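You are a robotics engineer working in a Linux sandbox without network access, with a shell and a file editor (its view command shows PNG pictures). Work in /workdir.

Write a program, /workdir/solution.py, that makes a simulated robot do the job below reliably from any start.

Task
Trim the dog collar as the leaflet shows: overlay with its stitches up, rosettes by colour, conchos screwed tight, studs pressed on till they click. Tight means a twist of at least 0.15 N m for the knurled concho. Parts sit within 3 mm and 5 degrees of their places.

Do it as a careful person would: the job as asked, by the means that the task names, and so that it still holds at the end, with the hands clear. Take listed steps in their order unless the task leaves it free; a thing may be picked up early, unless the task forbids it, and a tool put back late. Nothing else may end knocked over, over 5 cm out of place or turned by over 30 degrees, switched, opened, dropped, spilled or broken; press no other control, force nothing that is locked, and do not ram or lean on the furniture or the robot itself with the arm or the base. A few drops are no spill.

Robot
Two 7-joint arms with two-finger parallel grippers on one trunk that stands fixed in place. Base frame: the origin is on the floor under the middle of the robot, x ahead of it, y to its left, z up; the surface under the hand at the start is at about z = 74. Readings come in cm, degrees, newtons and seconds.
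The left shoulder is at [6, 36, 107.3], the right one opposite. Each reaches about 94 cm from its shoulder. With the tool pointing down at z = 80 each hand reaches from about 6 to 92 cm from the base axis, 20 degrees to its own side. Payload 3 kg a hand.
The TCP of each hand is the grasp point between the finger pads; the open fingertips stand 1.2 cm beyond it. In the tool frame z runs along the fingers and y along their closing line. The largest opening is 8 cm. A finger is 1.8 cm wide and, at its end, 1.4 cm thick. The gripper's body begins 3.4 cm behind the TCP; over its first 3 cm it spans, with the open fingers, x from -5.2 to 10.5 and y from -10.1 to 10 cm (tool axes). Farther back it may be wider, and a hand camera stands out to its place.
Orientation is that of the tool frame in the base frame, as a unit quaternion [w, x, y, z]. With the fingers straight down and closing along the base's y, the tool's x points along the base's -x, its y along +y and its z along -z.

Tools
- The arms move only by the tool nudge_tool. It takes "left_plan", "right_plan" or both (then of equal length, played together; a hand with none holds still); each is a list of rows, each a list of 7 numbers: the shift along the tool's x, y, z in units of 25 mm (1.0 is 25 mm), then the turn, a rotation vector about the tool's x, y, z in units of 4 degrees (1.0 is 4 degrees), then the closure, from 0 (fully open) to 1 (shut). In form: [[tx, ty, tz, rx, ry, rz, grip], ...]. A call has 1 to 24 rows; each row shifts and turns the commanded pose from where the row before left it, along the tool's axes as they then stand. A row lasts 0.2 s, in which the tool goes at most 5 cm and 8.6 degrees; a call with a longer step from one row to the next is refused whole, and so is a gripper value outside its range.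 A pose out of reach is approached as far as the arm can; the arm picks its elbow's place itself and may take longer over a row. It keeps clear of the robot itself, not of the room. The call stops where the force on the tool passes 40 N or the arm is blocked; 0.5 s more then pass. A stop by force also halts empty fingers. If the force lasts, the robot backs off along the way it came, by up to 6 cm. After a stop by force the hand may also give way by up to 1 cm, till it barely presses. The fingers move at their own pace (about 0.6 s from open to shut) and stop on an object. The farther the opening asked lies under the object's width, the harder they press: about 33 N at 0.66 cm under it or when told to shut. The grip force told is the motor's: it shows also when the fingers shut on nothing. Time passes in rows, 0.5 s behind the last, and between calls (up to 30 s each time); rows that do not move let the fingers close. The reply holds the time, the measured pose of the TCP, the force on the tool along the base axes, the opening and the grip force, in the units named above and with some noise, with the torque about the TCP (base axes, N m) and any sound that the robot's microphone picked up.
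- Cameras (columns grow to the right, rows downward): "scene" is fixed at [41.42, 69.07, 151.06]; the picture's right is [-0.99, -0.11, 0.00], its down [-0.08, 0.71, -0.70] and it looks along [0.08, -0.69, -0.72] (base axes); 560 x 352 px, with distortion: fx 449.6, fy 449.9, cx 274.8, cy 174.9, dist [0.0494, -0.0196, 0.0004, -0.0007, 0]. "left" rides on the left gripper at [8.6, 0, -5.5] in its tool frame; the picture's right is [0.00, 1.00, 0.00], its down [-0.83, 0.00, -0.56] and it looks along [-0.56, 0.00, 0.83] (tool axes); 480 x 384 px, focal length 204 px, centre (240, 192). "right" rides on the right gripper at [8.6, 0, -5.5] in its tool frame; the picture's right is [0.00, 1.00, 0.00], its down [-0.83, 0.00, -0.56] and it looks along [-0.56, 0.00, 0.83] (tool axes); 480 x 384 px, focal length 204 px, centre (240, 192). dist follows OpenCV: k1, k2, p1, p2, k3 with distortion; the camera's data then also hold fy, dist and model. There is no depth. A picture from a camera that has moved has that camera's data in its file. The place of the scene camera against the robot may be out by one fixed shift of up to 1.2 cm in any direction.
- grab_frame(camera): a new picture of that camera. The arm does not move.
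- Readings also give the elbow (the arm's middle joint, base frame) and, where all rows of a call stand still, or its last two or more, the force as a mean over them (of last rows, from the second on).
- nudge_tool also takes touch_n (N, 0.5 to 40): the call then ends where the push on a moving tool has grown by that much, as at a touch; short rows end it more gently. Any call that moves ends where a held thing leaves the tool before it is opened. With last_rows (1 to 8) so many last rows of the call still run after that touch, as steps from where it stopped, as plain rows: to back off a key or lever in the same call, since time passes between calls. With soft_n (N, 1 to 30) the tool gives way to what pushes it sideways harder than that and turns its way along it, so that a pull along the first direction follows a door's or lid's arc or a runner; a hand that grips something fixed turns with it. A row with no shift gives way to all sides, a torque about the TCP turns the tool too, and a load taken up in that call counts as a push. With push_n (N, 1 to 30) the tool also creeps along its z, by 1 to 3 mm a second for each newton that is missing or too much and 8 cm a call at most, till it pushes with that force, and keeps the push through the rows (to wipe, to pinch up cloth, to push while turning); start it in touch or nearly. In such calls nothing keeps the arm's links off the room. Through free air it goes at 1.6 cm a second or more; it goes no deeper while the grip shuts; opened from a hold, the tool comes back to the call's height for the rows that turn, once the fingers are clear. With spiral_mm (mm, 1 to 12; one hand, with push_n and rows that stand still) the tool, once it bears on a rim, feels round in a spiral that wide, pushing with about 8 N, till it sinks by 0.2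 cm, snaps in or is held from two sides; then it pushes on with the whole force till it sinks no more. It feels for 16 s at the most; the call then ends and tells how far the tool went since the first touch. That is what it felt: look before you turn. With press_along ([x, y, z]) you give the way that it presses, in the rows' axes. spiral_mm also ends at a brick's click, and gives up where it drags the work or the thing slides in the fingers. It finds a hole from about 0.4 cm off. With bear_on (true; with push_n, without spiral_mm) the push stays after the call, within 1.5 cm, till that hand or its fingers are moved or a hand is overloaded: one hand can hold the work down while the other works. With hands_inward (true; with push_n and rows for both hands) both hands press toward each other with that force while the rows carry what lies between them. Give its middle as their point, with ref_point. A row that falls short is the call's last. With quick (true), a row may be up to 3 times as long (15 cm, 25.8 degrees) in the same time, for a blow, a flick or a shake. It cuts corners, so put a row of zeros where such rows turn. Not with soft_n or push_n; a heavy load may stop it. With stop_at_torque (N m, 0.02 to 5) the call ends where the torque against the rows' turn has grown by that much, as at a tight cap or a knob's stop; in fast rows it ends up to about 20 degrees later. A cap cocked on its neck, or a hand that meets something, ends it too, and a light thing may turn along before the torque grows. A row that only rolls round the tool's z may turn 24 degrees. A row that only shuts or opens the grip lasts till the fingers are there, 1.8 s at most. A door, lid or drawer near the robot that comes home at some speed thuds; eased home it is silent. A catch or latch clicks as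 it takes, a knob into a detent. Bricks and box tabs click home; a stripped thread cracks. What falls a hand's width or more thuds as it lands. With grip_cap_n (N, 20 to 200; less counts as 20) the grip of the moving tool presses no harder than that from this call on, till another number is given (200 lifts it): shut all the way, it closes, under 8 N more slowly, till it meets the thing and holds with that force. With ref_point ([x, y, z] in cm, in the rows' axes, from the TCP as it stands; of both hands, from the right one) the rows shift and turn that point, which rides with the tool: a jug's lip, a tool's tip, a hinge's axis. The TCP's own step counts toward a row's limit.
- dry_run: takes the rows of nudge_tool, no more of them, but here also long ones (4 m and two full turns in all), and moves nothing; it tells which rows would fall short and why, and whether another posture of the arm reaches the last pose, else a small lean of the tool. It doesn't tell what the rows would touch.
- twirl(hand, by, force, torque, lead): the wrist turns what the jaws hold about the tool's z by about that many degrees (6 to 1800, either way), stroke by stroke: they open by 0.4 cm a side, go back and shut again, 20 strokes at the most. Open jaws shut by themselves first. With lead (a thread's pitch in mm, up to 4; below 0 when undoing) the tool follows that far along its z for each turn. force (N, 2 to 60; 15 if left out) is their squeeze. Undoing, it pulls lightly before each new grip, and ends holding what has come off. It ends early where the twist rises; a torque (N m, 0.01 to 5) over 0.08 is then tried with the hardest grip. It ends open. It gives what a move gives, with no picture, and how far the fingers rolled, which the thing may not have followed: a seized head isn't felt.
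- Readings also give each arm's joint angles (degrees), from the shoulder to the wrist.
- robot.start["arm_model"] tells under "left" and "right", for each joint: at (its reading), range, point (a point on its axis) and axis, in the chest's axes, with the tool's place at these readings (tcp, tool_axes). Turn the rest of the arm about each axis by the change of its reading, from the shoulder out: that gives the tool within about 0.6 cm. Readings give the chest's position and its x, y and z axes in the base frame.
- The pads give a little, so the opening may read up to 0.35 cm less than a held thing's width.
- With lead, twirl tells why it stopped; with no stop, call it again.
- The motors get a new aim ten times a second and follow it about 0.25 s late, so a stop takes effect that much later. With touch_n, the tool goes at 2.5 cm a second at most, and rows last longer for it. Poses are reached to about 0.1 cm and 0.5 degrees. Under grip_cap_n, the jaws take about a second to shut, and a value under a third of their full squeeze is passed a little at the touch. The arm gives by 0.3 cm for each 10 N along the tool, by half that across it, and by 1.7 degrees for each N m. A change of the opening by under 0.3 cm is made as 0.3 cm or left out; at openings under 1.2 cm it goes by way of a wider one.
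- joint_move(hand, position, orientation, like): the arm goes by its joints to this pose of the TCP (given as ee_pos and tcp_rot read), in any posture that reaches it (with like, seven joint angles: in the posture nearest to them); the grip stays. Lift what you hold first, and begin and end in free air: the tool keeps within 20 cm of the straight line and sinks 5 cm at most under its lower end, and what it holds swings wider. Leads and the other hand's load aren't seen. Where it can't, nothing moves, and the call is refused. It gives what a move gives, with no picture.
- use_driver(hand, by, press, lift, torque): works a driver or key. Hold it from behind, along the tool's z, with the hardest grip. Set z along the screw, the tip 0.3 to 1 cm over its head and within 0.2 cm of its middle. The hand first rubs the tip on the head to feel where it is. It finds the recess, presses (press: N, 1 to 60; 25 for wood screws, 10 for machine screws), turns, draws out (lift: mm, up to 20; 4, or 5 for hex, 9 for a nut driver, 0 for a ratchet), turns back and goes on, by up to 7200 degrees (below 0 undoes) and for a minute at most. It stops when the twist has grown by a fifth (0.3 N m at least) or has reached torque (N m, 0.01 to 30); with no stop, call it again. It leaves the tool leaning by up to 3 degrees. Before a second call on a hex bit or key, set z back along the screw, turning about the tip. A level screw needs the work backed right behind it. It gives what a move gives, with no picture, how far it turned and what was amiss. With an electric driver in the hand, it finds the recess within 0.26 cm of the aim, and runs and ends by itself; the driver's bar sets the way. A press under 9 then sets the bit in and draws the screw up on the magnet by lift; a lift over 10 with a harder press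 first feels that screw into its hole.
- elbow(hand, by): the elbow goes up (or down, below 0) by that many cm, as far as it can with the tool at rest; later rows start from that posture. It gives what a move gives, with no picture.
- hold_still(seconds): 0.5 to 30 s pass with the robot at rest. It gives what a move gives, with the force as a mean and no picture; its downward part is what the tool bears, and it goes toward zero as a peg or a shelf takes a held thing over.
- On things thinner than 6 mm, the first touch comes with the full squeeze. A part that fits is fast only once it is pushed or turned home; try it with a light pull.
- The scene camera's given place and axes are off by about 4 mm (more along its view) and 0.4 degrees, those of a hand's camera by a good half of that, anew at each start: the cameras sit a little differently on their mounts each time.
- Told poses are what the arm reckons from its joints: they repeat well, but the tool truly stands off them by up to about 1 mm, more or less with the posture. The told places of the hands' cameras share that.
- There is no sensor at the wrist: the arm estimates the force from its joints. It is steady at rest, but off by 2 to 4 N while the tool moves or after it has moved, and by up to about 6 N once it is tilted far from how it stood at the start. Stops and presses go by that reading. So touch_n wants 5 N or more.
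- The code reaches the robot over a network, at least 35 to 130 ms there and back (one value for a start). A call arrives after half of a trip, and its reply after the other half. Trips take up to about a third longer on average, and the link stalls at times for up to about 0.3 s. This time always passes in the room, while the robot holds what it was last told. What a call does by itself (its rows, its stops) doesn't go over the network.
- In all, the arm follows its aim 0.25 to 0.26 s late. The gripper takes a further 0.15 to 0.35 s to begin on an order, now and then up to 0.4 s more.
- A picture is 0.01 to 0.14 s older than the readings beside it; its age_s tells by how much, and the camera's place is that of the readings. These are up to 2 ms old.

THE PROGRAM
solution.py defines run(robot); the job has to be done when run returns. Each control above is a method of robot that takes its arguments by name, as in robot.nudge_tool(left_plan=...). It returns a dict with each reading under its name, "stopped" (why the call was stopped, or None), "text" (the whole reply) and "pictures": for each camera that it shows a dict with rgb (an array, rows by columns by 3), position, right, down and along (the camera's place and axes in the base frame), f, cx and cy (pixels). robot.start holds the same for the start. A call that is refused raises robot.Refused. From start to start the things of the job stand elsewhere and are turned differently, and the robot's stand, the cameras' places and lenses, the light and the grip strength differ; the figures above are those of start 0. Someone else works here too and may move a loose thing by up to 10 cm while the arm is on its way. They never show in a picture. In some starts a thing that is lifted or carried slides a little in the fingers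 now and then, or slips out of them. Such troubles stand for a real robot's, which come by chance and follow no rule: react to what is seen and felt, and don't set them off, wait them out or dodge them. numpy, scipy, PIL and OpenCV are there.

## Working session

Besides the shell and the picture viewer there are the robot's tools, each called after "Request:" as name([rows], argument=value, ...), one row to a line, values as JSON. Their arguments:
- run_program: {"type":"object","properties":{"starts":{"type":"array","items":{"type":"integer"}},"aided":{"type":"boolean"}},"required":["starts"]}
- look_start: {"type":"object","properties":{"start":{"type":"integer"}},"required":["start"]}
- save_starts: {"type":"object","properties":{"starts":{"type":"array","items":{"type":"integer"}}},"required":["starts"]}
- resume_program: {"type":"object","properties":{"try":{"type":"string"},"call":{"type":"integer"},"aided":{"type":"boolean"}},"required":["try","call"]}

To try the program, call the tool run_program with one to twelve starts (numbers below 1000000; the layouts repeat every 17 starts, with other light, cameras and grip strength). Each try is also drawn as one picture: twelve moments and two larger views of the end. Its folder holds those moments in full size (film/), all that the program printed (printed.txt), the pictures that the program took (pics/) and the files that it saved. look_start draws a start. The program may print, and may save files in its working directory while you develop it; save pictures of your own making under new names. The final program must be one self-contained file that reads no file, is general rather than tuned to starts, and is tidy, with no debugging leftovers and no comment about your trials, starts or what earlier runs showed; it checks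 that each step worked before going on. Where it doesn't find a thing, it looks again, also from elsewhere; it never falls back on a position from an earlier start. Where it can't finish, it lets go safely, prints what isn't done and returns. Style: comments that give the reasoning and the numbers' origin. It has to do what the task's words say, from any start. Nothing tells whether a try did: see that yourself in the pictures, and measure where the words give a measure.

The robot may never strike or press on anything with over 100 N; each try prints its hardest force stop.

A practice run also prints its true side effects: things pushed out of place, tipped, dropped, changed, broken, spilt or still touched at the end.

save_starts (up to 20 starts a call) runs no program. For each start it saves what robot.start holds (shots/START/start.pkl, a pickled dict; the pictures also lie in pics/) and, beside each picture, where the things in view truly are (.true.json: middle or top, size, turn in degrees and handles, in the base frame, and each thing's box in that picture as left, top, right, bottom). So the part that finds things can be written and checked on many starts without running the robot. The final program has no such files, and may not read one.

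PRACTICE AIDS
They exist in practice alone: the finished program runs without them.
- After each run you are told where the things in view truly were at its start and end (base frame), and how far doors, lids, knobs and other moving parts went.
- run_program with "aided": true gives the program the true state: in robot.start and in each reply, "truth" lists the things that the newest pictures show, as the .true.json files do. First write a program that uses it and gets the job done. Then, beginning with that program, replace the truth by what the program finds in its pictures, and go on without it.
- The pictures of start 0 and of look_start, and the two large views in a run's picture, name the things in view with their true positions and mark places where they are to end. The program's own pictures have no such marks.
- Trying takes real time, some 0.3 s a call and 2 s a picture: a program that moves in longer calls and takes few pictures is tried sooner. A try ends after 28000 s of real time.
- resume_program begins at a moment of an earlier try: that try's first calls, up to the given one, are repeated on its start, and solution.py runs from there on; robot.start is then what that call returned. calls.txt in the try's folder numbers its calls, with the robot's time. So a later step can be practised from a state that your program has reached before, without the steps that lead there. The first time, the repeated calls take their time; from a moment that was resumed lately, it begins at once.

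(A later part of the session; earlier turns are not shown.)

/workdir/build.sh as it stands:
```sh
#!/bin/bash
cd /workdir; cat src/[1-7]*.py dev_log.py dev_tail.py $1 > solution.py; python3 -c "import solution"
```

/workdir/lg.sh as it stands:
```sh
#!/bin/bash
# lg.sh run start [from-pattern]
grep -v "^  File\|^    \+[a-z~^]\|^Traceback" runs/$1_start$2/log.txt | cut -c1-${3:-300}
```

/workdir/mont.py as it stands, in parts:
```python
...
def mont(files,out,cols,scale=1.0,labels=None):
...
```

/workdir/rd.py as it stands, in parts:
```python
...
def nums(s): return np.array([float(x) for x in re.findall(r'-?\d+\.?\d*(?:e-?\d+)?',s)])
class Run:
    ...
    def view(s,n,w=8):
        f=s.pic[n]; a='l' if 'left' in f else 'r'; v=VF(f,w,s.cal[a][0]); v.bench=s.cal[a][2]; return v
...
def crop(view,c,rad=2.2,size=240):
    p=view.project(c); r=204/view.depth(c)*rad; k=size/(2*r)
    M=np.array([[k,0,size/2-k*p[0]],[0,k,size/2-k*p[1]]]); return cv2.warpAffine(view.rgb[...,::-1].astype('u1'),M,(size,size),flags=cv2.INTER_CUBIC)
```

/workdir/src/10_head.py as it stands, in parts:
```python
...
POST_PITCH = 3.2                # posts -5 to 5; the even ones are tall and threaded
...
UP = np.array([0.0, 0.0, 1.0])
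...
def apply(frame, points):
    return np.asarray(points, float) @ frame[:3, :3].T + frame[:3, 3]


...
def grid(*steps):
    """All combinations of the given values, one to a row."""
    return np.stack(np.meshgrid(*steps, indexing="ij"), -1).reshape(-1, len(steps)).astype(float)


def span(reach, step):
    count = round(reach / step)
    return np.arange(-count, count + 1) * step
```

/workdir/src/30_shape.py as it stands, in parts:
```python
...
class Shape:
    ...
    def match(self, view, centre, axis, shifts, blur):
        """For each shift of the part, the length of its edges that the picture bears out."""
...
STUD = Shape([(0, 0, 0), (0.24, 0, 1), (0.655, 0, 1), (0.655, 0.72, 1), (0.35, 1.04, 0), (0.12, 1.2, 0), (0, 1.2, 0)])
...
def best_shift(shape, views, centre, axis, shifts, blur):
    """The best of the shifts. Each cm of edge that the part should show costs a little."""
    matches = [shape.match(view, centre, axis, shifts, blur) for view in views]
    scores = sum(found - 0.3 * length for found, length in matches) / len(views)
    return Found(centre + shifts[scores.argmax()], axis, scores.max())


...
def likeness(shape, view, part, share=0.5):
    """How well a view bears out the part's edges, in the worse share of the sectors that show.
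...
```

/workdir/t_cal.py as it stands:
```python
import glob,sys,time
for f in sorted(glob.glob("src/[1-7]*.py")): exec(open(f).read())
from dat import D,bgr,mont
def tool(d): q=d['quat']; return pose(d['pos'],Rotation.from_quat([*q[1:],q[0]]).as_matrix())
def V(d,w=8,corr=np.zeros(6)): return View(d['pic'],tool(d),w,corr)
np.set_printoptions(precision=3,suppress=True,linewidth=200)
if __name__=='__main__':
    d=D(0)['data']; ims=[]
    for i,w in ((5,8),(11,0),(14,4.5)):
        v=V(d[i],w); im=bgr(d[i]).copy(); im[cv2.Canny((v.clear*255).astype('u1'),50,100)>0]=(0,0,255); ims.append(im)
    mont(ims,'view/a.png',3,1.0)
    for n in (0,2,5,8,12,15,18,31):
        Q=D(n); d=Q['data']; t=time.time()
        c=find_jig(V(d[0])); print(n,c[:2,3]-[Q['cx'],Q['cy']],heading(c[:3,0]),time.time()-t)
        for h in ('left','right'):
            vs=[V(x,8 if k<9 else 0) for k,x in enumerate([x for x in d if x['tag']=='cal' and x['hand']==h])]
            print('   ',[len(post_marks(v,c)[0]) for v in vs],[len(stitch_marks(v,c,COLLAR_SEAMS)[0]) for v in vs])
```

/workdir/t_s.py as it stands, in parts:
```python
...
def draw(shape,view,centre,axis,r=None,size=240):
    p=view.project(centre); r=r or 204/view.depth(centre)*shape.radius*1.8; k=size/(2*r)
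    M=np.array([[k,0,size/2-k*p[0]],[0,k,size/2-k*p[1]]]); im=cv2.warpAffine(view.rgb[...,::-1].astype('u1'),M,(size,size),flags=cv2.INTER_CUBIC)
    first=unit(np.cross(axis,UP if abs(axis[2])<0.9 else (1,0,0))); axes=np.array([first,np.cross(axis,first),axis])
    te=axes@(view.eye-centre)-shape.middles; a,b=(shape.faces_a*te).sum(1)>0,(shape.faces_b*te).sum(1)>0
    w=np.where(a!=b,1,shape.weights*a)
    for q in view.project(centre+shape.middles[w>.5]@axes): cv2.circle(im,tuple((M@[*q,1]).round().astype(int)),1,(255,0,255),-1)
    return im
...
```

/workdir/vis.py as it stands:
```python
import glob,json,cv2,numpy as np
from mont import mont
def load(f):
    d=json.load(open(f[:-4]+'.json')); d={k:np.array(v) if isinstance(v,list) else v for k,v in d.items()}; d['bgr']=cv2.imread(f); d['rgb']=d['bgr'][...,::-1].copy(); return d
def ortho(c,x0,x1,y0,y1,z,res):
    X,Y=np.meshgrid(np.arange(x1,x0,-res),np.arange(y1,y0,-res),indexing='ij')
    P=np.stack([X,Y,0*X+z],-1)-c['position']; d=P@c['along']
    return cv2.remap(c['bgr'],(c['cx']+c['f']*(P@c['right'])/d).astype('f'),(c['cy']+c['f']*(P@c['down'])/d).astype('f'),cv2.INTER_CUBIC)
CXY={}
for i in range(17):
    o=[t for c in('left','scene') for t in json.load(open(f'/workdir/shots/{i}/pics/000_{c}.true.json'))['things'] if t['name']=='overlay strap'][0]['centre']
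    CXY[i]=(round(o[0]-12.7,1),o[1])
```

```bash
cd /workdir && ./lg.sh 016 12 220 | grep -v " loose " | head -90
```

```text
#37 t46 46:13 l cal [ 0.12  0.08  0.32  0.01  0.12 -0.12] mid -0.01 [52.    6.41 75.89] yaw 0.05
#68 t86 47:06 r cal [-0.14 -0.08 -0.28 -0.06 -0.19  0.2 ] mid -0.03 [52.01  6.67 75.77] yaw -0.00
#72 t91 47:13 r colours ['teal rosette', 'red rosette', 'cream rosette', 'red rosette', 'teal rosette']
#93 t115 47:49 l pick [-0.02  0.    0.81] [ 0. -0. -1.] yaw -90 pitch 0 w 2.52 33.4 j56 [-17.3, 37.5]
#101 t126 48:10 l thread True sunk 1.18 of 1.10 col
#105 t129 48:19 l overlay TRUE overlay  d=[ 0.    0.19 -0.04] tilt 0 yaw -90.0
#126 t156 48:54 r inspect concho [30.12 14.03 74.57] tilt 180 hd -180 [0.67 0.78 0.55 0.33 1.01 0.6 ] TRUE knurled  d=[-0.02 -0.13  0.13] tilt 180 yaw 157.0
#138 t170 49:12 r pick [0.05 0.   1.03] [ 0.41 -0.    0.91] yaw 30 pitch -24 w 2.27 32.7 j56 [-31.0, -5.0]
#146 t182 49:34 r put_down [38.47 14.24 75.92] pitch -24 j56 [-17.1, 13.9]
#167 t206 50:08 r inspect concho [38.41 14.29 75.97] tilt 180 hd -180 [1.1  0.9  0.58 0.5  0.81 0.45] TRUE knurled  d=[-0.01 -0.09  0.13] tilt 180 yaw 126.0
#180 t222 50:28 r pick [ 0.16 -0.    0.95] [ 0.41 -0.    0.91] yaw 90 pitch -24 w 2.27 32.8 j56 [-9.1, 0.2]
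#188 t236 50:53 r put_down [38.48 14.2  76.06] pitch -24 j56 [25.1, 14.8]
#209 t260 51:29 r inspect concho [38.44 14.27 75.97] tilt 180 hd -180 [1.09 0.89 0.49 0.49 0.9  0.64] TRUE knurled  d=[-0.04 -0.07  0.13] tilt 180 yaw 35.0
#222 t277 51:53 r pick [ 0.07 -0.    1.07] [ 0.41 -0.    0.91] yaw 90 pitch -24 w 2.17 32.5 j56 [38.8, 2.0]
#230 t291 52:22 r put_down [40.    6.65 76.5 ] pitch 52 j56 [35.8, 88.2]
#251 t315 52:55 r inspect concho [38.98  6.74 75.97] tilt 180 hd -180 [1.14 0.74 0.41 0.51 1.01 0.49] TRUE knurled  d=[ 0.02 -0.04  0.13] tilt 180 yaw -65.0
#264 t332 53:16 r pick [0.   0.   1.01] [ 0.4  -0.    0.92] yaw 105 pitch -24 w 2.27 33.4 j56 [39.3, 7.9]
#272 t345 53:40 r put_down [40.04  6.72 76.05] pitch -23 j56 [54.8, 13.5]
#293 t369 54:11 r inspect concho [40.11  6.76 75.97] tilt 180 hd -180 [1.09 0.75 0.69 0.5  0.73 0.6 ] TRUE knurled  d=[-0.11 -0.06  0.13] tilt 180 yaw -159.0
#306 t385 54:28 r pick [0.15 0.   1.  ] [0.41 0.   0.91] yaw 90 pitch -24 w 2.17 32.8 j56 [83.3, 17.7]
#314 t398 54:51 r put_down [40.    6.67 76.07] pitch -24 j56 [59.4, 15.3]
#335 t422 55:20 r inspect concho [39.96  6.75 75.97] tilt 180 hd -180 [1.2  0.8  0.68 0.41 0.74 0.62] TRUE knurled  d=[-0.06 -0.05  0.13] tilt 180 yaw 111.0
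#348 t438 55:40 r pick [0.05 0.   1.13] [ 0.4  -0.    0.92] yaw 90 pitch -24 w 2.17 33.3 j56 [84.9, 21.2]
#356 t450 56:03 r put_down [39.94  6.64 76.07] pitch -24 j56 [61.4, 16.2]
Once more: the concho won't stand upright.
#381 t479 56:39 r inspect concho [39.89  6.7  75.97] tilt 180 hd -180 [1.2  0.74 0.54 0.51 0.82 0.59] TRUE knurled  d=[-0.09 -0.1   0.13] tilt 180 yaw 22.0
#394 t495 56:58 r pick [0.1  0.   0.94] [0.41 0.   0.91] yaw 90 pitch -24 w 2.17 33.5 j56 [89.6, 25.1]
#402 t509 57:26 r put_down [40.02  6.59 76.37] pitch 52 j56 [54.8, 99.8]
Once more: no concho lies where one was seen.
#450 t568 58:37 l inspect concho [40.39  6.62 76.49] tilt 90 hd -180 [0.41 0.41 0.41 0.8  0.32 0.19] TRUE knurled  d=[0.01 0.08 0.01] tilt 90 yaw -90.0
#462 t582 58:54 l pick [ 0.11 -0.    0.37] [ 0.96  0.   -0.27] yaw 0 pitch -16 w 2.17 32.9 j56 [-37.4, -2.0]
#470 t595 59:28 l put_down [ 39.96 -23.46  76.73] pitch 52 j56 [2.2, 97.7]
#481 t607 59:41 l inspect concho [ 40.28 -23.55  76.09] tilt 0 hd 0 [0.63 0.58 0.71] TRUE knurled  d=[0.02 0.15 0.01] tilt 0 yaw -112.0
#492 t618 59:53 l pick [-0.03 -0.    0.71] [ 0.  0. -1.] yaw -90 pitch 0 w 2.17 33.1 j56 [-27.1, 44.0]
#500 t630 00:17 l put_down [39.97  9.39 76.09] pitch 0 j56 [-27.7, 16.0]
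#510 t638 00:26 l inspect stud [44.97 -1.56 76.04] tilt 0 hd 0 [1.27 1.22 1.1 ] TRUE brass st d=[ 0.03  0.06 -0.04] tilt 0 yaw 90.0
#521 t648 00:37 l pick [-0.06 -0.    0.75] [ 0.01 -0.   -1.  ] yaw -90 pitch 0 w 1.19 33.7 j56 [-27.5, 26.9]
#530 t660 01:00 l thread True sunk 0.36 of 0.40 col [ 0.05 -0.02 -0.02] TRUE brass st d=[ 0.03  0.05 -0.01] tilt 1 yaw 90.0
#535 t663 01:06 l sat 5 0.24 TRUE brass st d=[ 0.02 -0.01  0.1 ] tilt 0 yaw 90.0
   #542 nudge_tool t671 [52.03, 22.37, 78.64] F [-1.8, 3.2, 13.5] w 0.0 ['heard: snap']
#553 t680 01:30 l inspect stud [46.38 -8.15 76.04] tilt 0 hd 0 [1.39 1.13 1.09] TRUE brass st d=[ 0.02  0.05 -0.04] tilt 0 yaw 62.0
#564 t692 01:44 l pick [-0.11 -0.    0.78] [ 0. -0. -1.] yaw -150 pitch 0 w 1.12 33.2 j56 [-37.9, 35.9]
   #574 nudge_tool t710 [51.92, 16.08, 77.89] F [1.4, 1.1, -0.1] w 1.12 ['the left tool went since the first touch: [-0.14, 0.01, 0.01]', 'stopped in row 3 (left hand): it sank and bears again, or is held from two sides;
#574 t710 02:49 l thread False sunk 0.23 of 0.40 col [-0.01 -0.09 -0.01] TRUE brass st d=[ 0.02  0.05 -0.15] tilt 3 yaw 113.0
Once more: the stud doesn't go on its post.
#583 t722 03:11 l put_down [44.45  4.98 76.19] pitch 0 j56 [-26.3, 22.2]
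#597 t737 03:30 l inspect stud [44.43  4.98 76.04] tilt 0 hd 0 [1.34 1.16 1.12] TRUE brass st d=[ 0.07  0.12 -0.04] tilt 0 yaw 114.0
#608 t748 03:39 l pick [-0.05 -0.    0.86] [ 0.01  0.   -1.  ] yaw -90 pitch 0 w 1.12 32.7 j56 [-28.8, 21.6]
#617 t758 03:53 l thread True sunk 0.45 of 0.40 col [-0.05 -0.1   0.  ] TRUE brass st d=[0.01 0.04 0.04] tilt 1 yaw 113.0
#622 t762 03:58 l sat 3 0.12 TRUE brass st d=[-0.09 -0.01  0.1 ] tilt 0 yaw 113.0
   #629 nudge_tool t770 [52.01, 15.91, 78.64] F [-3.2, 0.8, 13.9] w 0.0 ['heard: snap']
#640 t779 04:18 l inspect stud [35.16 -4.86 76.04] tilt 0 hd 0 [1.33 1.11 1.14] TRUE brass st d=[ 0.04  0.06 -0.04] tilt 0 yaw -62.0
#651 t790 04:27 l pick [-0.01 -0.    0.74] [ 0.  0. -1.] yaw -90 pitch 0 w 1.12 33.0 j56 [-29.5, 22.6]
#660 t800 04:46 l thread True sunk 0.34 of 0.40 col [-0.04 -0.06 -0.03] TRUE brass st d=[ 0.05  0.07 -0.08] tilt 0 yaw -65.0
#665 t804 04:51 l sat 1 0.20 TRUE brass st d=[ 0.01 -0.01  0.11] tilt 0 yaw -65.0
   #673 nudge_tool t813 [52.09, 9.48, 78.63] F [-3.0, 3.7, 16.9] w 0.0 ['heard: snap']
#684 t822 05:21 l inspect stud [ 44.95 -11.56  76.04] tilt 0 hd 0 [1.34 1.19 1.15] TRUE brass st d=[ 0.05  0.06 -0.04] tilt 0 yaw 90.0
#695 t834 05:33 l pick [-0.   -0.    0.78] [-0. -0. -1.] yaw -135 pitch -0 w 1.23 32.8 j56 [-34.7, 37.5]
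#704 t844 05:52 l thread True sunk 0.47 of 0.40 col [-0.05 -0.05  0.03] TRUE brass st d=[0.03 0.13 0.05] tilt 1 yaw 135.0
#709 t848 05:57 l sat -1 None TRUE brass st d=[0.   0.09 0.11] tilt 0 yaw 135.0
Once more: the stud doesn't sit on its post.
#723 t864 06:16 l inspect stud [ 39.36 -10.07  76.04] tilt 0 hd 0 [1.31 1.12 1.11] TRUE brass st d=[ 0.04  0.07 -0.04] tilt 0 yaw 1.0
#734 t874 06:27 l pick [0.03 0.   0.75] [ 0.  0. -1.] yaw -90 pitch 0 w 1.19 32.7 j56 [-31.6, 30.6]
   #744 nudge_tool t901 [51.99, 3.3, 78.8] F [1.3, -0.6, 6.9] w 1.19 ['the left tool went since the first touch: [-0.04, 0.21, 0.0]']
#744 t901 07:59 l thread False sunk -0.69 of 0.40 col [-0.03 -0.06  0.02] TRUE brass st d=[ 0.04  0.15 -0.02] tilt 0 yaw 0.0
Once more: the stud doesn't go on its post.
#753 t913 08:20 l put_down [44.53  3.36 76.04] pitch 0 j56 [-30.5, 24.0]
#767 t929 08:40 l inspect stud [44.53  3.36 76.04] tilt 0 hd 0 [1.36 1.2  1.07] TRUE brass st d=[ 0.07  0.04 -0.04] tilt 0 yaw -1.0
#778 t939 08:51 l pick [0.01 0.   0.72] [ 0.  0. -1.] yaw -90 pitch 0 w 1.23 33.3 j56 [-32.1, 23.6]
   #788 nudge_tool t964 [51.92, 4.44, 77.58] F [-1.0, -1.8, 0.6] w 1.19 ['the left tool went since the first touch: [-0.16, 1.23, -1.17]', 'stopped in row 3 (left hand): it sank and bears again, or is held from two sides
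#788 t964 10:25 l thread True sunk 0.51 of 0.40 col [0.02 0.05 0.04] TRUE brass st d=[-0.01  0.06 -0.05] tilt 0 yaw -1.0
#793 t968 10:35 l sat -1 None TRUE brass st d=[ 0.   -0.01  0.11] tilt 0 yaw 130.0
Once more: the stud doesn't sit on its post.
#807 t984 10:55 l inspect stud [ 42.29 -12.56  76.04] tilt 0 hd 0 [1.37 1.25 1.12] TRUE cream le d=[16.71 -2.94  0.36] tilt 0 yaw -90.0
#818 t995 11:09 l pick [ 0.02 -0.    0.75] [-0. -0. -1.] yaw -90 pitch -0 w 1.12 32.3 j56 [-34.2, 35.7]
   #828 nudge_tool t1022 [51.66, 3.12, 78.93] F [0.9, 2.0, 8.1] w 1.12 ['the left tool went since the first touch: [-0.33, 0.01, 0.11]']
#828 t1022 13:18 l thread False sunk -0.82 of 0.40 col [-0.05 -0.05  0.03] TRUE brass st d=[ 0.01 -0.01 -2.49] tilt 0 yaw 130.0
Once more: the stud doesn't go on its post.
#837 t1033 13:42 l put_down [44.56  3.26 76.06] pitch -0 j56 [-33.7, 24.0]
#851 t1048 14:03 l inspect stud [44.53  3.3  76.04] tilt 0 hd 0 [1.44 1.2  1.16] TRUE brass st d=[7.47 0.1  0.86] tilt 0 yaw 136.0
#862 t1059 14:16 l pick [ 0.03 -0.    0.66] [ 0. -0. -1.] yaw -90 pitch 0 w 1.15 32.6 j56 [-34.5, 25.1]
   #872 nudge_tool t1079 [51.11, 3.04, 78.73] F [0.6, -2.0, 7.8] w 1.15 ['the left tool went since the first touch: [-0.97, -0.17, 0.06]']
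#872 t1079 15:38 l thread False sunk -0.72 of 0.40 col [0.02 0.03 0.02] TRUE brass st d=[ 0.04  0.16 -2.45] tilt 0 yaw 136.0
Once more: the stud doesn't go on its post.
#881 t1091 16:06 l put_down [44.51  3.46 75.97] pitch 0 j56 [-33.6, 24.3]
#895 t1106 16:25 l inspect stud [44.53  3.5  76.04] tilt 0 hd 0 [1.35 1.24 1.05] TRUE brass st d=[6.97 2.   0.76] tilt 124 yaw 26.0
#906 t1117 16:40 l pick [-0.01 -0.    0.72] [ 0. -0. -1.] yaw -90 pitch 0 w 1.12 33.1 j56 [-34.7, 24.5]
   #916 nudge_tool t1138 [50.98, 3.19, 78.75] F [2.2, -2.2, 6.0] w 1.12 ['the left tool went since the first touch: [-1.04, 0.0, -0.06]']
#916 t1138 18:14 l thread False sunk -0.69 of 0.40 col [-0.01 -0.06  0.01] TRUE brass st d=[-0.01  0.05 -2.41] tilt 0 yaw 149.0
Once more: the stud doesn't go on its post.
```

```bash
cd /workdir && cat devv.py t_s.py mont.py; ./lg.sh 016 102 200 | grep -v " loose " | head -80; ls runs/016_start102 | head
```

```text
from t_cal import *
import json
from vis import load,CXY
MOUNT=pose([8.6,0,-5.5],np.column_stack([[0,1,0],[-.8269,0,-.5624],[-.5624,0,.8269]]))
def VF(f,w=8,corr=np.zeros(6)):
    d=load(f); cam=pose(d['position'],np.column_stack([d['right'],d['down'],d['along']]))
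    return View(d,cam@np.linalg.inv(MOUNT),w,corr)
def TRUE(i):
    T={}
    for f in glob.glob(f'shots/{i}/pics/*.true.json'):
        for t in json.load(open(f))['things']: T[t['name'],tuple(t['centre'])]=t
    return list(T.values())
from t_p import *
def draw(shape,view,centre,axis,r=None,size=240):
    p=view.project(centre); r=r or 204/view.depth(centre)*shape.radius*1.8; k=size/(2*r)
    M=np.array([[k,0,size/2-k*p[0]],[0,k,size/2-k*p[1]]]); im=cv2.warpAffine(view.rgb[...,::-1].astype('u1'),M,(size,size),flags=cv2.INTER_CUBIC)
    first=unit(np.cross(axis,UP if abs(axis[2])<0.9 else (1,0,0))); axes=np.array([first,np.cross(axis,first),axis])
    te=axes@(view.eye-centre)-shape.middles; a,b=(shape.faces_a*te).sum(1)>0,(shape.faces_b*te).sum(1)>0
    w=np.where(a!=b,1,shape.weights*a)
    for q in view.project(centre+shape.middles[w>.5]@axes): cv2.circle(im,tuple((M@[*q,1]).round().astype(int)),1,(255,0,255),-1)
    return im
if __name__=='__main__':
    A=cases('stud'); C=[c for c in A if c[1][3]==0]
    def mk(p): return Shape([(0,0,0),(.2,0,1),(.66,0,1),(.66,p[0],1),(.48,p[1],0),(.3,p[2],0),(.14,p[3],0),(0,p[3],0)])
    p=np.array([.72,.92,1.08,1.18])
    base=[best(STUD,v,np.array(t[2]),UP)[0]-UP*.6 for n,t,v,col in C]
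    for it in range(3):
        for k in range(4):
            vals=p[k]+span(.1,.02); sc=[]
            for x in vals:
                q=p.copy(); q[k]=x; S=mk(q); sc.append(np.mean([best(S,c[2],b+UP*S.height/2,UP,((.02,.02,.7),))[1] for c,b in zip(C,base)]))
            p[k]=vals[np.argmax(sc)]
            if it==2: print(k,p[k],np.array(sc).round(1))
            S=mk(p); base=[best(S,c[2],b+UP*S.height/2,UP,((.03,.015,0.7),))[0]-UP*S.height/2 for c,b in zip(C,base)]
    ims=[]
    for j in (1,3,12):
        ims+=[draw(S,v,base[j]+UP*S.height/2,UP) for v in C[j][2]]
    c=[c for c in A if c[1][3]!=0][0]; f=locate(S,c[2],np.array(c[1][2])); ims+=[draw(S,v,f.centre,f.axis) for v in c[2]]
    mont(ims,'view/a.png',6,1.0)
import sys,cv2,numpy as np
def mont(files,out,cols,scale=1.0,labels=None):
    ims=[cv2.imread(f) if isinstance(f,str) else f for f in files]
    ims=[cv2.resize(i,None,fx=scale,fy=scale,interpolation=cv2.INTER_CUBIC) for i in ims]
    h=max(i.shape[0] for i in ims);w=max(i.shape[1] for i in ims)
    rows=(len(ims)+cols-1)//cols
    M=np.zeros((rows*h,cols*w,3),np.uint8)
    for k,i in enumerate(ims):
        if labels: cv2.putText(i,str(labels[k]),(4,16),0,0.55,(0,255,255),2)
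        M[k//cols*h:k//cols*h+i.shape[0],k%cols*w:k%cols*w+i.shape[1]]=i
    cv2.imwrite(out,M)
if __name__=='__main__':
    mont(sys.argv[4:],sys.argv[1],int(sys.argv[2]),float(sys.argv[3]),labels=[f.split('/')[-1] for f in sys.argv[4:]])
#37 t47 46:14 l cal [0.18 0.04 0.62 0.21 0.09 0.08] mid -0.05 [56.95  1.46 75.89] yaw 0.01
#68 t87 47:08 r cal [ 0.15  0.06  0.04  0.28  0.12 -0.06] mid -0.09 [57.08  1.54 75.9 ] yaw -0.04
#75 t94 47:20 r colours ['red rosette', 'cream rosette', 'cream rosette', 'cream rosette', 'teal rosette']
#94 t113 47:48 r pick [-0.03 -0.    0.68] [ 0.01  0.   -1.  ] yaw 90 pitch 0 w 2.52 40.7 j56 [-18.1, 49.6]
#102 t124 48:09 r thread True sunk 1.08 of 1.10 col
#106 t127 48:18 r overlay TRUE overlay  d=[-0.08 -0.04 -0.05] tilt 0 yaw -90.0
#125 t148 48:47 r inspect concho [36.19 18.41 74.7 ] tilt 180 hd -180 [1.2  1.   0.98 1.01 1.   0.88] TRUE knurled  d=[-0.09 -0.01  0.  ] tilt 180 yaw 6.0
#137 t162 49:05 r pick [ 0.04 -0.    1.09] [0.4  0.   0.92] yaw 15 pitch -24 w 2.25 41.7 j56 [-28.5, 10.8]
#145 t173 49:25 r put_down [43.6  16.54 76.09] pitch -24 j56 [-21.9, 18.9]
#166 t197 49:59 r inspect concho [43.67 16.66 76.1 ] tilt 180 hd -180 [1.14 0.81 0.87 0.92 1.26 0.91] TRUE knurled  d=[-0.07  0.04  0.  ] tilt 180 yaw -11.0
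#179 t213 50:19 r pick [ 0.05 -0.    1.02] [0.41 0.   0.91] yaw 90 pitch -24 w 2.25 40.8 j56 [-17.2, 6.5]
#187 t226 50:43 r put_down [43.65 16.55 76.63] pitch 52 j56 [17.0, 95.0]
#208 t250 51:18 r inspect concho [43.97 16.78 76.55] tilt 89 hd -177 [0.95 0.54 0.51 0.86 0.45 0.39] TRUE knurled  d=[-0.07  0.02 -0.05] tilt 90 yaw -88.0
   #220 nudge_tool t264 [43.85, 16.86, 78.62] F [-0.9, 1.8, -1.4] w 0.0 ['stopped in row 2 (right hand): the held thing left the tool; the commanded pose is now the measured one']
Once more: the concho slipped out of the fingers.
#245 t293 52:20 r inspect concho [37.41  7.24 75.27] tilt 47 hd 173 [0.73 0.49 0.48 0.7  0.76 0.63] TRUE knurled  d=[-0.01 -0.04 -0.07] tilt 45 yaw -47.0
#256 t306 52:36 r pick [-0.07 -0.    0.19] [ 0.73  0.   -0.69] yaw 0 pitch 0 w 2.28 41.1 j56 [1.3, 21.9]
#264 t318 53:07 r put_down [43.61  7.46 76.74] pitch 47 j56 [22.0, 81.1]
#275 t328 53:21 r inspect concho [43.58  7.56 76.1 ] tilt 0 hd 0 [1.11 0.53 0.48] TRUE knurled  d=[-0.08 -0.06  0.  ] tilt 0 yaw -36.0
#286 t338 53:34 r pick [-0.04  0.    0.72] [ 0.01 -0.   -1.  ] yaw 90 pitch 0 w 2.25 41.0 j56 [-17.3, 28.4]
#294 t349 53:52 r put_down [43.56  7.59 76.11] pitch 0 j56 [-15.6, 29.3]
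#304 t356 54:02 r inspect concho [45.11 17.04 76.1 ] tilt 0 hd 0 [1.19 0.56 0.5 ] TRUE knurled  d=[-0.11 -0.04  0.  ] tilt 0 yaw -60.0
#315 t367 54:15 r pick [-0.04  0.    0.72] [ 0.  0. -1.] yaw 90 pitch 0 w 2.18 40.8 j56 [-16.3, 38.3]
#323 t377 54:34 r put_down [43.55 17.97 76.08] pitch 0 j56 [-16.8, 38.4]
Once more: no stud lies where one was seen.
#359 t421 55:24 l inspect stud [46.66 -3.81 76.04] tilt 0 hd 0 [1.46 1.03 0.97] TRUE brass st d=[ 0.04  0.01 -0.04] tilt 0 yaw -57.0
#370 t431 55:39 l pick [-0.01 -0.    0.79] [ 0. -0. -1.] yaw -90 pitch 0 w 1.15 40.5 j56 [-19.8, 28.5]
#379 t442 56:04 l thread True sunk 0.37 of 0.40 col [-0.   -0.02  0.03] TRUE brass st d=[-0.02 -0.02 -0.02] tilt 0 yaw -60.0
#384 t446 56:11 l sat 5 0.08 TRUE brass st d=[0.05 0.04 0.11] tilt 0 yaw -59.0
   #391 nudge_tool t454 [57.11, 17.37, 78.65] F [-3.0, 1.4, 11.9] w 0.0 ['heard: snap']
#402 t463 56:42 l inspect stud [ 49.95 -11.51  76.04] tilt 0 hd 0 [1.38 1.07 0.97] TRUE brass st d=[ 0.05  0.01 -0.04] tilt 0 yaw 90.0
#413 t473 56:55 l pick [0.01 0.   0.75] [ 0.  0. -1.] yaw -90 pitch 0 w 1.2 41.0 j56 [-20.3, 37.2]
#422 t484 57:16 l thread True sunk 0.45 of 0.40 col [-0.01 -0.02  0.03] TRUE brass st d=[0.04 0.04 0.03] tilt 1 yaw 90.0
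#427 t488 57:24 l sat 3 0.12 TRUE brass st d=[0.05 0.04 0.11] tilt 0 yaw 90.0
   #435 nudge_tool t497 [57.05, 11.02, 78.63] F [-1.7, 2.3, 13.0] w 0.0 ['heard: snap']
Once more: no stud lies where one was seen.
#470 t533 58:35 l inspect stud [ 49.96 -16.53  76.04] tilt 0 hd 0 [1.43 1.02 1.05] TRUE brass st d=[ 0.04  0.03 -0.04] tilt 0 yaw 90.0
#481 t544 58:49 l pick [ 0.03 -0.    0.75] [-0. -0. -1.] yaw -90 pitch -0 w 1.18 40.6 j56 [-14.7, 40.9]
#490 t555 59:09 l thread True sunk 0.37 of 0.40 col [0.01 0.   0.02] TRUE brass st d=[ 0.04  0.   -0.1 ] tilt 1 yaw 89.0
#495 t558 59:14 l sat 1 0.10 TRUE brass st d=[0.05 0.04 0.11] tilt 0 yaw 90.0
   #504 nudge_tool t568 [57.07, 4.63, 78.65] F [-2.3, 2.0, 17.0] w 0.0 ['heard: snap']
#515 t578 59:52 l inspect stud [ 41.02 -22.11  76.04] tilt 0 hd 0 [1.5  1.07 1.03] TRUE brass st d=[ 0.08  0.01 -0.04] tilt 0 yaw 71.0
#526 t588 00:05 l pick [ 0.01 -0.    0.69] [-0.  0. -1.] yaw -90 pitch -0 w 1.13 40.8 j56 [-17.6, 40.2]
#535 t600 00:28 l thread True sunk 0.39 of 0.40 col [0.01 0.03 0.02] TRUE brass st d=[0.06 0.06 0.02] tilt 0 yaw 71.0
#540 t603 00:34 l sat -1 0.14 TRUE brass st d=[0.05 0.04 0.11] tilt 0 yaw 70.0
   #548 nudge_tool t612 [57.12, -1.74, 78.64] F [-3.6, 2.9, 12.9] w 0.0 ['heard: snap']
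#559 t621 01:05 l inspect stud [39.26 -5.44 76.04] tilt 0 hd 0 [1.37 0.95 0.88] TRUE brass st d=[ 0.04  0.04 -0.04] tilt 0 yaw 14.0
#570 t632 01:14 l pick [-0.04  0.    0.8 ] [-0.01 -0.   -1.  ] yaw -90 pitch -0 w 1.13 41.0 j56 [-18.3, 23.5]
#579 t642 01:35 l thread True sunk 0.46 of 0.40 col [0.03 0.02 0.01] TRUE brass st d=[0.08 0.11 0.08] tilt 1 yaw 18.0
#584 t646 01:43 l sat -3 None TRUE brass st d=[0.05 0.04 0.11] tilt 0 yaw 17.0
Once more: the stud doesn't sit on its post.
#598 t661 02:04 l inspect stud [ 38.85 -16.83  76.04] tilt 0 hd 0 [1.47 0.91 1.25] TRUE brass st d=[18.15  8.73  0.86] tilt 0 yaw 17.0
#609 t672 02:17 l pick [0.   0.   0.73] [ 0. -0. -1.] yaw -90 pitch 0 w 1.2 40.9 j56 [-19.3, 33.9]
   #619 nudge_tool t698 [56.68, -8.39, 78.84] F [0.0, 0.5, 5.9] w 1.2 ['the left tool went since the first touch: [-0.37, -0.28, 0.07]']
#619 t698 03:48 l thread False sunk -0.74 of 0.40 col [0.02 0.04 0.03] TRUE brass st d=[ 0.01  0.01 -2.5 ] tilt 0 yaw 17.0
Once more: the stud doesn't go on its post.
#628 t709 04:00 l put_down [49.48 -9.01 76.  ] pitch -0 j56 [-18.8, 34.4]
#642 t725 04:13 l inspect stud [49.46 -8.99 76.04] tilt 0 hd 0 [1.43 1.11 0.97] TRUE brass st d=[7.44 0.89 0.86] tilt 0 yaw 43.0
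#653 t735 04:22 l pick [-0.03  0.    0.71] [ 0.  0. -1.] yaw -90 pitch 0 w 1.2 40.4 j56 [-20.3, 34.4]
   #663 nudge_tool t757 [56.84, -7.22, 78.76] F [-2.0, -0.1, 6.2] w 1.2 ['the left tool went since the first touch: [-0.19, 0.97, -0.02]']
#663 t757 05:21 l thread False sunk -0.70 of 0.40 col [-0.03 -0.01  0.01] TRUE brass st d=[-0.13 -0.   -2.5 ] tilt 0 yaw 43.0
Once more: the stud doesn't go on its post.
#672 t767 05:36 l put_down [49.44 -7.53 76.04] pitch -0 j56 [-20.3, 33.4]
#686 t783 05:54 l inspect stud [49.4  -7.57 76.04] tilt 0 hd 0 [1.46 1.09 1.01] TRUE brass st d=[ 7.6  -0.43  0.86] tilt 0 yaw 43.0
#697 t793 06:05 l pick [-0.   -0.    0.66] [ 0.01 -0.   -1.  ] yaw -90 pitch 0 w 1.2 41.2 j56 [-21.6, 34.0]
   #707 nudge_tool t819 [57.15, -7.4, 78.78] F [0.7, 0.0, 5.6] w 1.2 ['the left tool went since the first touch: [0.14, 0.71, 0.04]']
#707 t819 07:35 l thread False sunk -0.76 of 0.40 col [-0.02  0.11  0.01] TRUE brass st d=[ 0.05  0.07 -2.4 ] tilt 0 yaw 43.0
Once more: the stud doesn't go on its post.
#716 t830 07:54 l put_down [49.43 -7.65 76.02] pitch 0 j56 [-21.9, 34.2]
#730 t846 08:15 l inspect stud [49.41 -7.69 76.04] tilt 0 hd 0 [1.44 1.11 1.02] TRUE brass st d=[ 7.59 -0.41  0.86] tilt 0 yaw 6.0
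#741 t857 08:27 l pick [-0.02  0.    0.7 ] [ 0. -0. -1.] yaw -90 pitch 0 w 1.2 41.3 j56 [-22.3, 34.0]
   #751 nudge_tool t877 [56.08, -8.51, 78.75] F [1.1, 1.5, 6.6] w 1.2 ['the left tool went since the first touch: [-1.04, -0.35, -0.03]']
#751 t877 09:41 l thread False sunk -0.69 of 0.40 col [ 0.05 -0.    0.02] TRUE brass st d=[ 0.02  0.06 -2.5 ] tilt 0 yaw 6.0
Once more: the stud doesn't go on its post.
#760 t888 09:59 l put_down [49.42 -9.03 76.02] pitch 0 j56 [-22.1, 35.2]
#774 t905 10:19 l inspect stud [49.42 -9.04 76.04] tilt 0 hd 0 [1.41 1.06 1.02] TRUE brass st d=[7.48 0.94 0.86] tilt 0 yaw 25.0
#785 t916 10:32 l pick [-0.04  0.    0.71] [-0. -0. -1.] yaw -90 pitch -0 w 1.2 40.9 j56 [-22.7, 35.1]
   #795 nudge_tool t942 [56.57, -8.25, 78.8] F [2.4, -2.4, 5.9] w 1.2 ['the left tool went since the first touch: [-0.47, -0.1, 0.07]']
#795 t942 12:14 l thread False sunk -0.72 of 0.40 col [-0.01 -0.01  0.03] TRUE brass st d=[-0.05  0.1  -2.37] tilt 0 yaw 25.0
Once more: the stud doesn't go on its post.
calls.txt
film
film.png
log.txt
pics
printed.txt
solution.py
```

```bash
cd /workdir && ./build.sh && cat > t_g.py <<'E'
from rd import *
from t_s import draw
ims=[]
for r in ('016_start102','016_start12','016_start5','016_start104'):
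    R=Run(r)
    for l in R.log:
        m=re.match(r'#(\d+) .* sat (\S+) (\S+) .* d=\[(.*?)\]',l)
        if not m: continue
        n,post=int(m[1]),int(m[2]); v=R.view(n,2.2)
        c=apply(v.bench.collar,(0,post*POST_PITCH,0.3+0.6))
        a=best_shift(STUD,[v],c,UP,grid(span(0.12,0.03),[0],span(0.9,0.02)),0.7)
        b=best_shift(STUD,[v],c,UP,grid(span(0.21,0.03),span(0.21,0.03),span(0.3,0.03)),0.7)
        print(r,n,post,m[3],nums(m[4]),'a',(a.centre-c).round(2),round(likeness(STUD,v,a),2),'b',(b.centre-c).round(2),round(likeness(STUD,v,b),2),round(likeness(STUD,v,b,1),2))
        if m[3]=='None' or len(ims)<2: ims+=[crop(v,c,2.2,300),draw(STUD,v,a.centre,UP,size=300)]
mont(ims,'view/a.png',4,1.0)
E
python3 t_g.py
```

```text
016_start102 384 5 0.08 [0.05 0.04 0.11] a [0.03 0.   0.14] 0.4 b [ 0.03 -0.21 -0.12] 0.34 0.71
016_start102 427 3 0.12 [0.05 0.04 0.11] a [0.   0.   0.16] 0.39 b [ 0.   -0.21 -0.09] 0.41 0.7
016_start102 495 1 0.10 [0.05 0.04 0.11] a [0.03 0.   0.1 ] 0.35 b [ 0.03 -0.18 -0.12] 0.32 0.57
016_start102 540 -1 0.14 [0.05 0.04 0.11] a [0.03 0.   0.12] 0.32 b [0.03 0.03 0.15] 0.32 0.65
016_start102 584 -3 None [0.05 0.04 0.11] a [0.03 0.   0.16] 0.24 b [ 0.03 -0.15 -0.03] 0.24 0.59
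016_start12 535 5 0.24 [ 0.02 -0.01  0.1 ] a [0.   0.   0.24] 0.47 b [ 0.   -0.03  0.21] 0.48 0.91
016_start12 622 3 0.12 [-0.09 -0.01  0.1 ] a [-0.06  0.    0.24] 0.42 b [-0.06 -0.21  0.  ] 0.44 0.86
016_start12 665 1 0.20 [ 0.01 -0.01  0.11] a [-0.06  0.    0.26] 0.48 b [-0.06 -0.21  0.  ] 0.52 0.87
016_start12 709 -1 None [0.   0.09 0.11] a [-0.03  0.    0.24] 0.24 b [-0.03 -0.12  0.09] 0.24 0.68
016_start12 793 -1 None [ 0.   -0.01  0.11] a [-0.06  0.    0.3 ] 0.19 b [-0.06 -0.21  0.06] 0.2 0.43
016_start12 1042 -1 None [0.   0.09 0.11] a [0.   0.   0.24] 0.27 b [ 0.   -0.21 -0.03] 0.26 0.64
016_start5 235 5 0.26 [0.01 0.02 0.1 ] a [0.   0.   0.18] 0.74 b [ 0.    0.18 -0.03] 0.75 1.01
016_start5 303 3 0.16 [ 0.04 -0.08  0.1 ] a [0.03 0.   0.18] 0.79 b [0.03 0.12 0.03] 0.79 1.12
016_start5 347 1 0.14 [0.06 0.02 0.11] a [0.06 0.   0.16] 0.94 b [ 0.06  0.18 -0.06] 0.93 1.23
016_start5 391 -1 0.06 [ 0.08 -0.08  0.11] a [0.06 0.   0.12] 0.82 b [0.06 0.09 0.03] 0.82 0.97
016_start5 436 -3 0.02 [-0.1  -0.08  0.12] a [-0.06  0.    0.1 ] 0.97 b [-0.06  0.09  0.  ] 0.96 1.16
016_start5 482 -5 0.20 [-0.01  0.03  0.13] a [-0.03  0.    0.22] 0.34 b [-0.03  0.09  0.3 ] 0.35 0.85
016_start104 250 5 0.30 [ 0.06 -0.07  0.08] a [0.09 0.   0.2 ] 0.62 b [ 0.06  0.21 -0.03] 0.67 0.94
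016_start104 295 3 0.18 [ 0.06 -0.07  0.08] a [0.06 0.   0.16] 0.58 b [ 0.03  0.21 -0.09] 0.6 0.92
016_start104 339 1 0.14 [ 0.06 -0.07  0.09] a [0.03 0.   0.18] 0.71 b [0.03 0.18 0.  ] 0.71 1.0
016_start104 404 -1 0.10 [ 0.15 -0.07  0.09] a [0.06 0.   0.2 ] 0.67 b [0.06 0.18 0.  ] 0.68 0.92
016_start104 491 -3 0.12 [ 0.05 -0.07  0.1 ] a [0.03 0.   0.22] 0.69 b [ 0.    0.21 -0.03] 0.74 1.01
016_start104 538 -5 0.10 [ 0.05 -0.07  0.1 ] a [0.06 0.   0.22] 0.72 b [ 0.06  0.21 -0.03] 0.73 1.05
```

View /workdir/view/a.png

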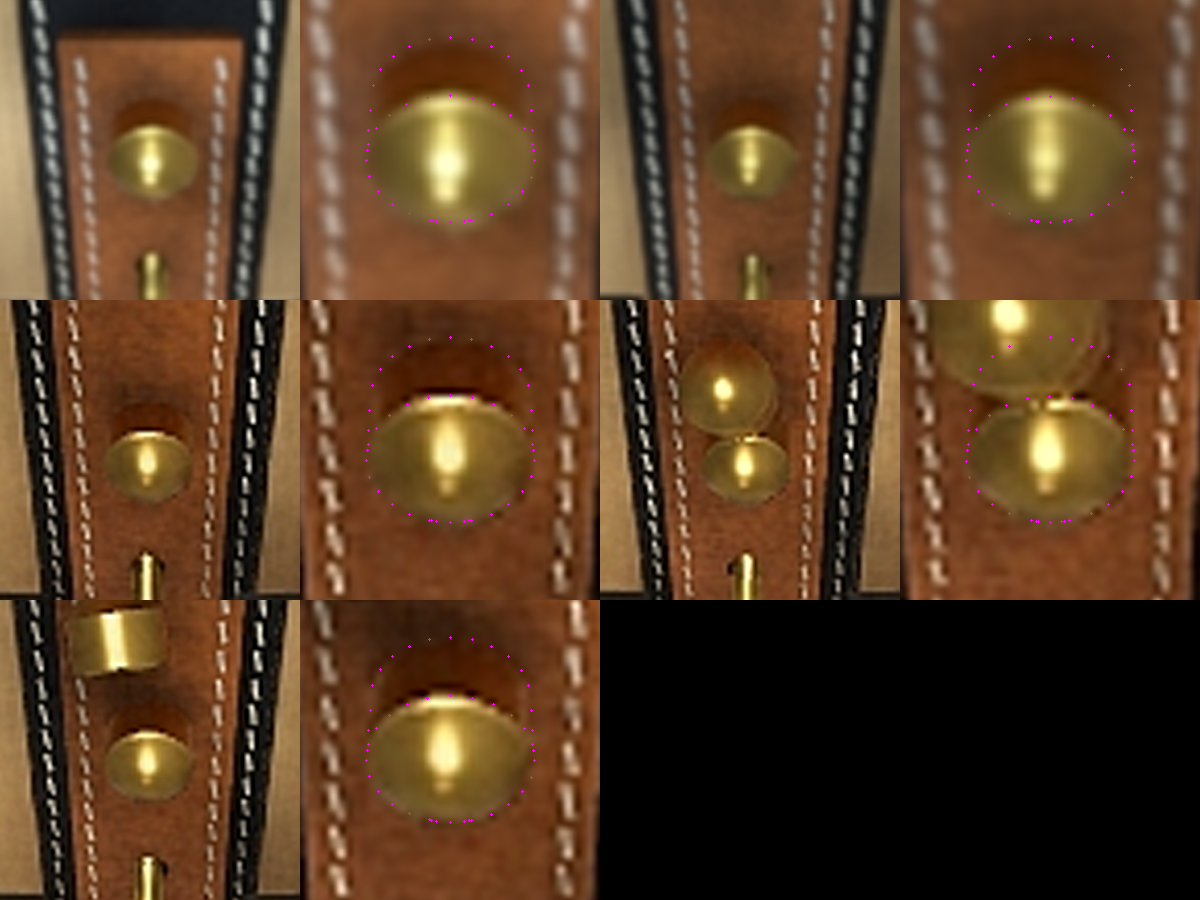

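```bash
cd /workdir && ls runs; grep -c " sat " runs/*/log.txt 2>/dev/null | grep -v ":0"; grep " sat " runs/013_start*/log.txt | head -20
```

```text
002_start0
003_start0
004_start0
004_start1
004_start2
004_start3
004_start4
004_start5
004_start6
004_start7
004_start8
005_start10
005_start11
005_start12
005_start13
005_start14
005_start15
005_start16
005_start9
006_start13
007_start13
008_start13
009_start13
010_start0
010_start12
010_start15
010_start18
010_start2
010_start31
010_start5
010_start8
011_start13
012_start0
012_start13
012_start2
012_start5
013_start0
013_start13
013_start2
013_start5
014_start102
014_start104
014_start114
014_start5
015_start2
016_start102
016_start104
016_start12
016_start5
runs/012_start0/log.txt:2
runs/012_start13/log.txt:2
runs/013_start0/log.txt:8
runs/013_start13/log.txt:2
runs/013_start2/log.txt:2
runs/013_start5/log.txt:2
runs/014_start102/log.txt:9
runs/014_start104/log.txt:15
runs/014_start114/log.txt:8
runs/014_start5/log.txt:14
runs/016_start102/log.txt:5
runs/016_start104/log.txt:6
runs/016_start12/log.txt:6
runs/016_start5/log.txt:6
runs/013_start0/log.txt:#153 t179 11:00 l sat 4 [ 0.03  0.   -0.12] 0.55 collar [-0.02 -0.03  0.04] TRUE teal lea d=[-0.07 -0.04  0.01] tilt 0 yaw -150.0
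runs/013_start0/log.txt:#185 t216 11:54 l sat 2 [-0.06  0.    0.  ] 0.37 collar [-0.03 -0.04  0.02] TRUE red leat d=[-0.06 -0.13  0.02] tilt 0 yaw -33.0
runs/013_start0/log.txt:#239 t281 13:04 r sat 0 [-0.09  0.    0.  ] 0.67 collar [-0.02 -0.06  0.  ] TRUE cream le d=[0.01 0.08 0.02] tilt 0 yaw -90.0
runs/013_start0/log.txt:#271 t314 14:01 r sat -2 [0.03 0.   0.06] 0.44 collar [-0.   -0.03  0.01] TRUE red leat d=[ 0.1   0.16 -0.  ] tilt 0 yaw -90.0
runs/013_start0/log.txt:#304 t354 14:51 l sat -4 [ 0.03  0.   -0.02] 0.51 collar [0.07 0.06 0.01] TRUE teal lea d=[-0.06 -0.13  0.04] tilt 0 yaw -89.0
runs/013_start0/log.txt:#338 t503 21:50 l sat -4 [-0.12  0.    0.02] 0.53 collar [ 0.07  0.07 -0.01] TRUE knurled  d=[-0.15 -0.14  0.11] tilt 0 yaw 151.0
runs/013_start0/log.txt:#371 t646 28:10 l sat -2 [0. 0. 0.] 0.50 collar [-0.02  0.05  0.02] TRUE knurled  d=[-0.06 -0.02  0.08] tilt 0 yaw -90.0
runs/013_start0/log.txt:#404 t788 34:03 l sat 0 [0.06 0.   0.04] 0.40 collar [-0.06  0.07  0.03] TRUE knurled  d=[-0.03 -0.14  0.06] tilt 0 yaw 14.0
runs/013_start13/log.txt:#147 t174 10:52 l sat 4 [ 0.03  0.   -0.18] 0.57 collar [-0.05 -0.02 -0.  ] TRUE teal lea d=[ 0.08 -0.04  0.04] tilt 0 yaw -28.0
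runs/013_start13/log.txt:#179 t206 11:47 l sat 2 [-0.06  0.    0.06] 0.33 collar [-0.01  0.03  0.01] TRUE red leat d=[ 0.03 -0.19  0.03] tilt 0 yaw -68.0
runs/013_start2/log.txt:#154 t166 10:47 r sat 4 [-0.06  0.   -0.06] 0.56 collar [-0.01 -0.06  0.03] TRUE teal lea d=[ 0.1  -0.06  0.03] tilt 0 yaw -151.0
runs/013_start2/log.txt:#187 t203 11:29 l sat 2 [-0.06  0.   -0.08] 0.39 collar [ 0.01 -0.05  0.03] TRUE red leat d=[-0.11  0.07 -0.  ] tilt 0 yaw -89.0
runs/013_start5/log.txt:#145 t159 10:31 r sat 4 [0.   0.   0.06] 0.57 collar [ 0.01 -0.07  0.02] TRUE teal lea d=[-0.04  0.08  0.  ] tilt 0 yaw -163.0
runs/013_start5/log.txt:#180 t199 11:27 l sat 2 [-0.09  0.    0.02] 0.26 collar [ 0.03 -0.03  0.01] TRUE red leat d=[-0.02 -0.02 -0.02] tilt 0 yaw -14.0
```

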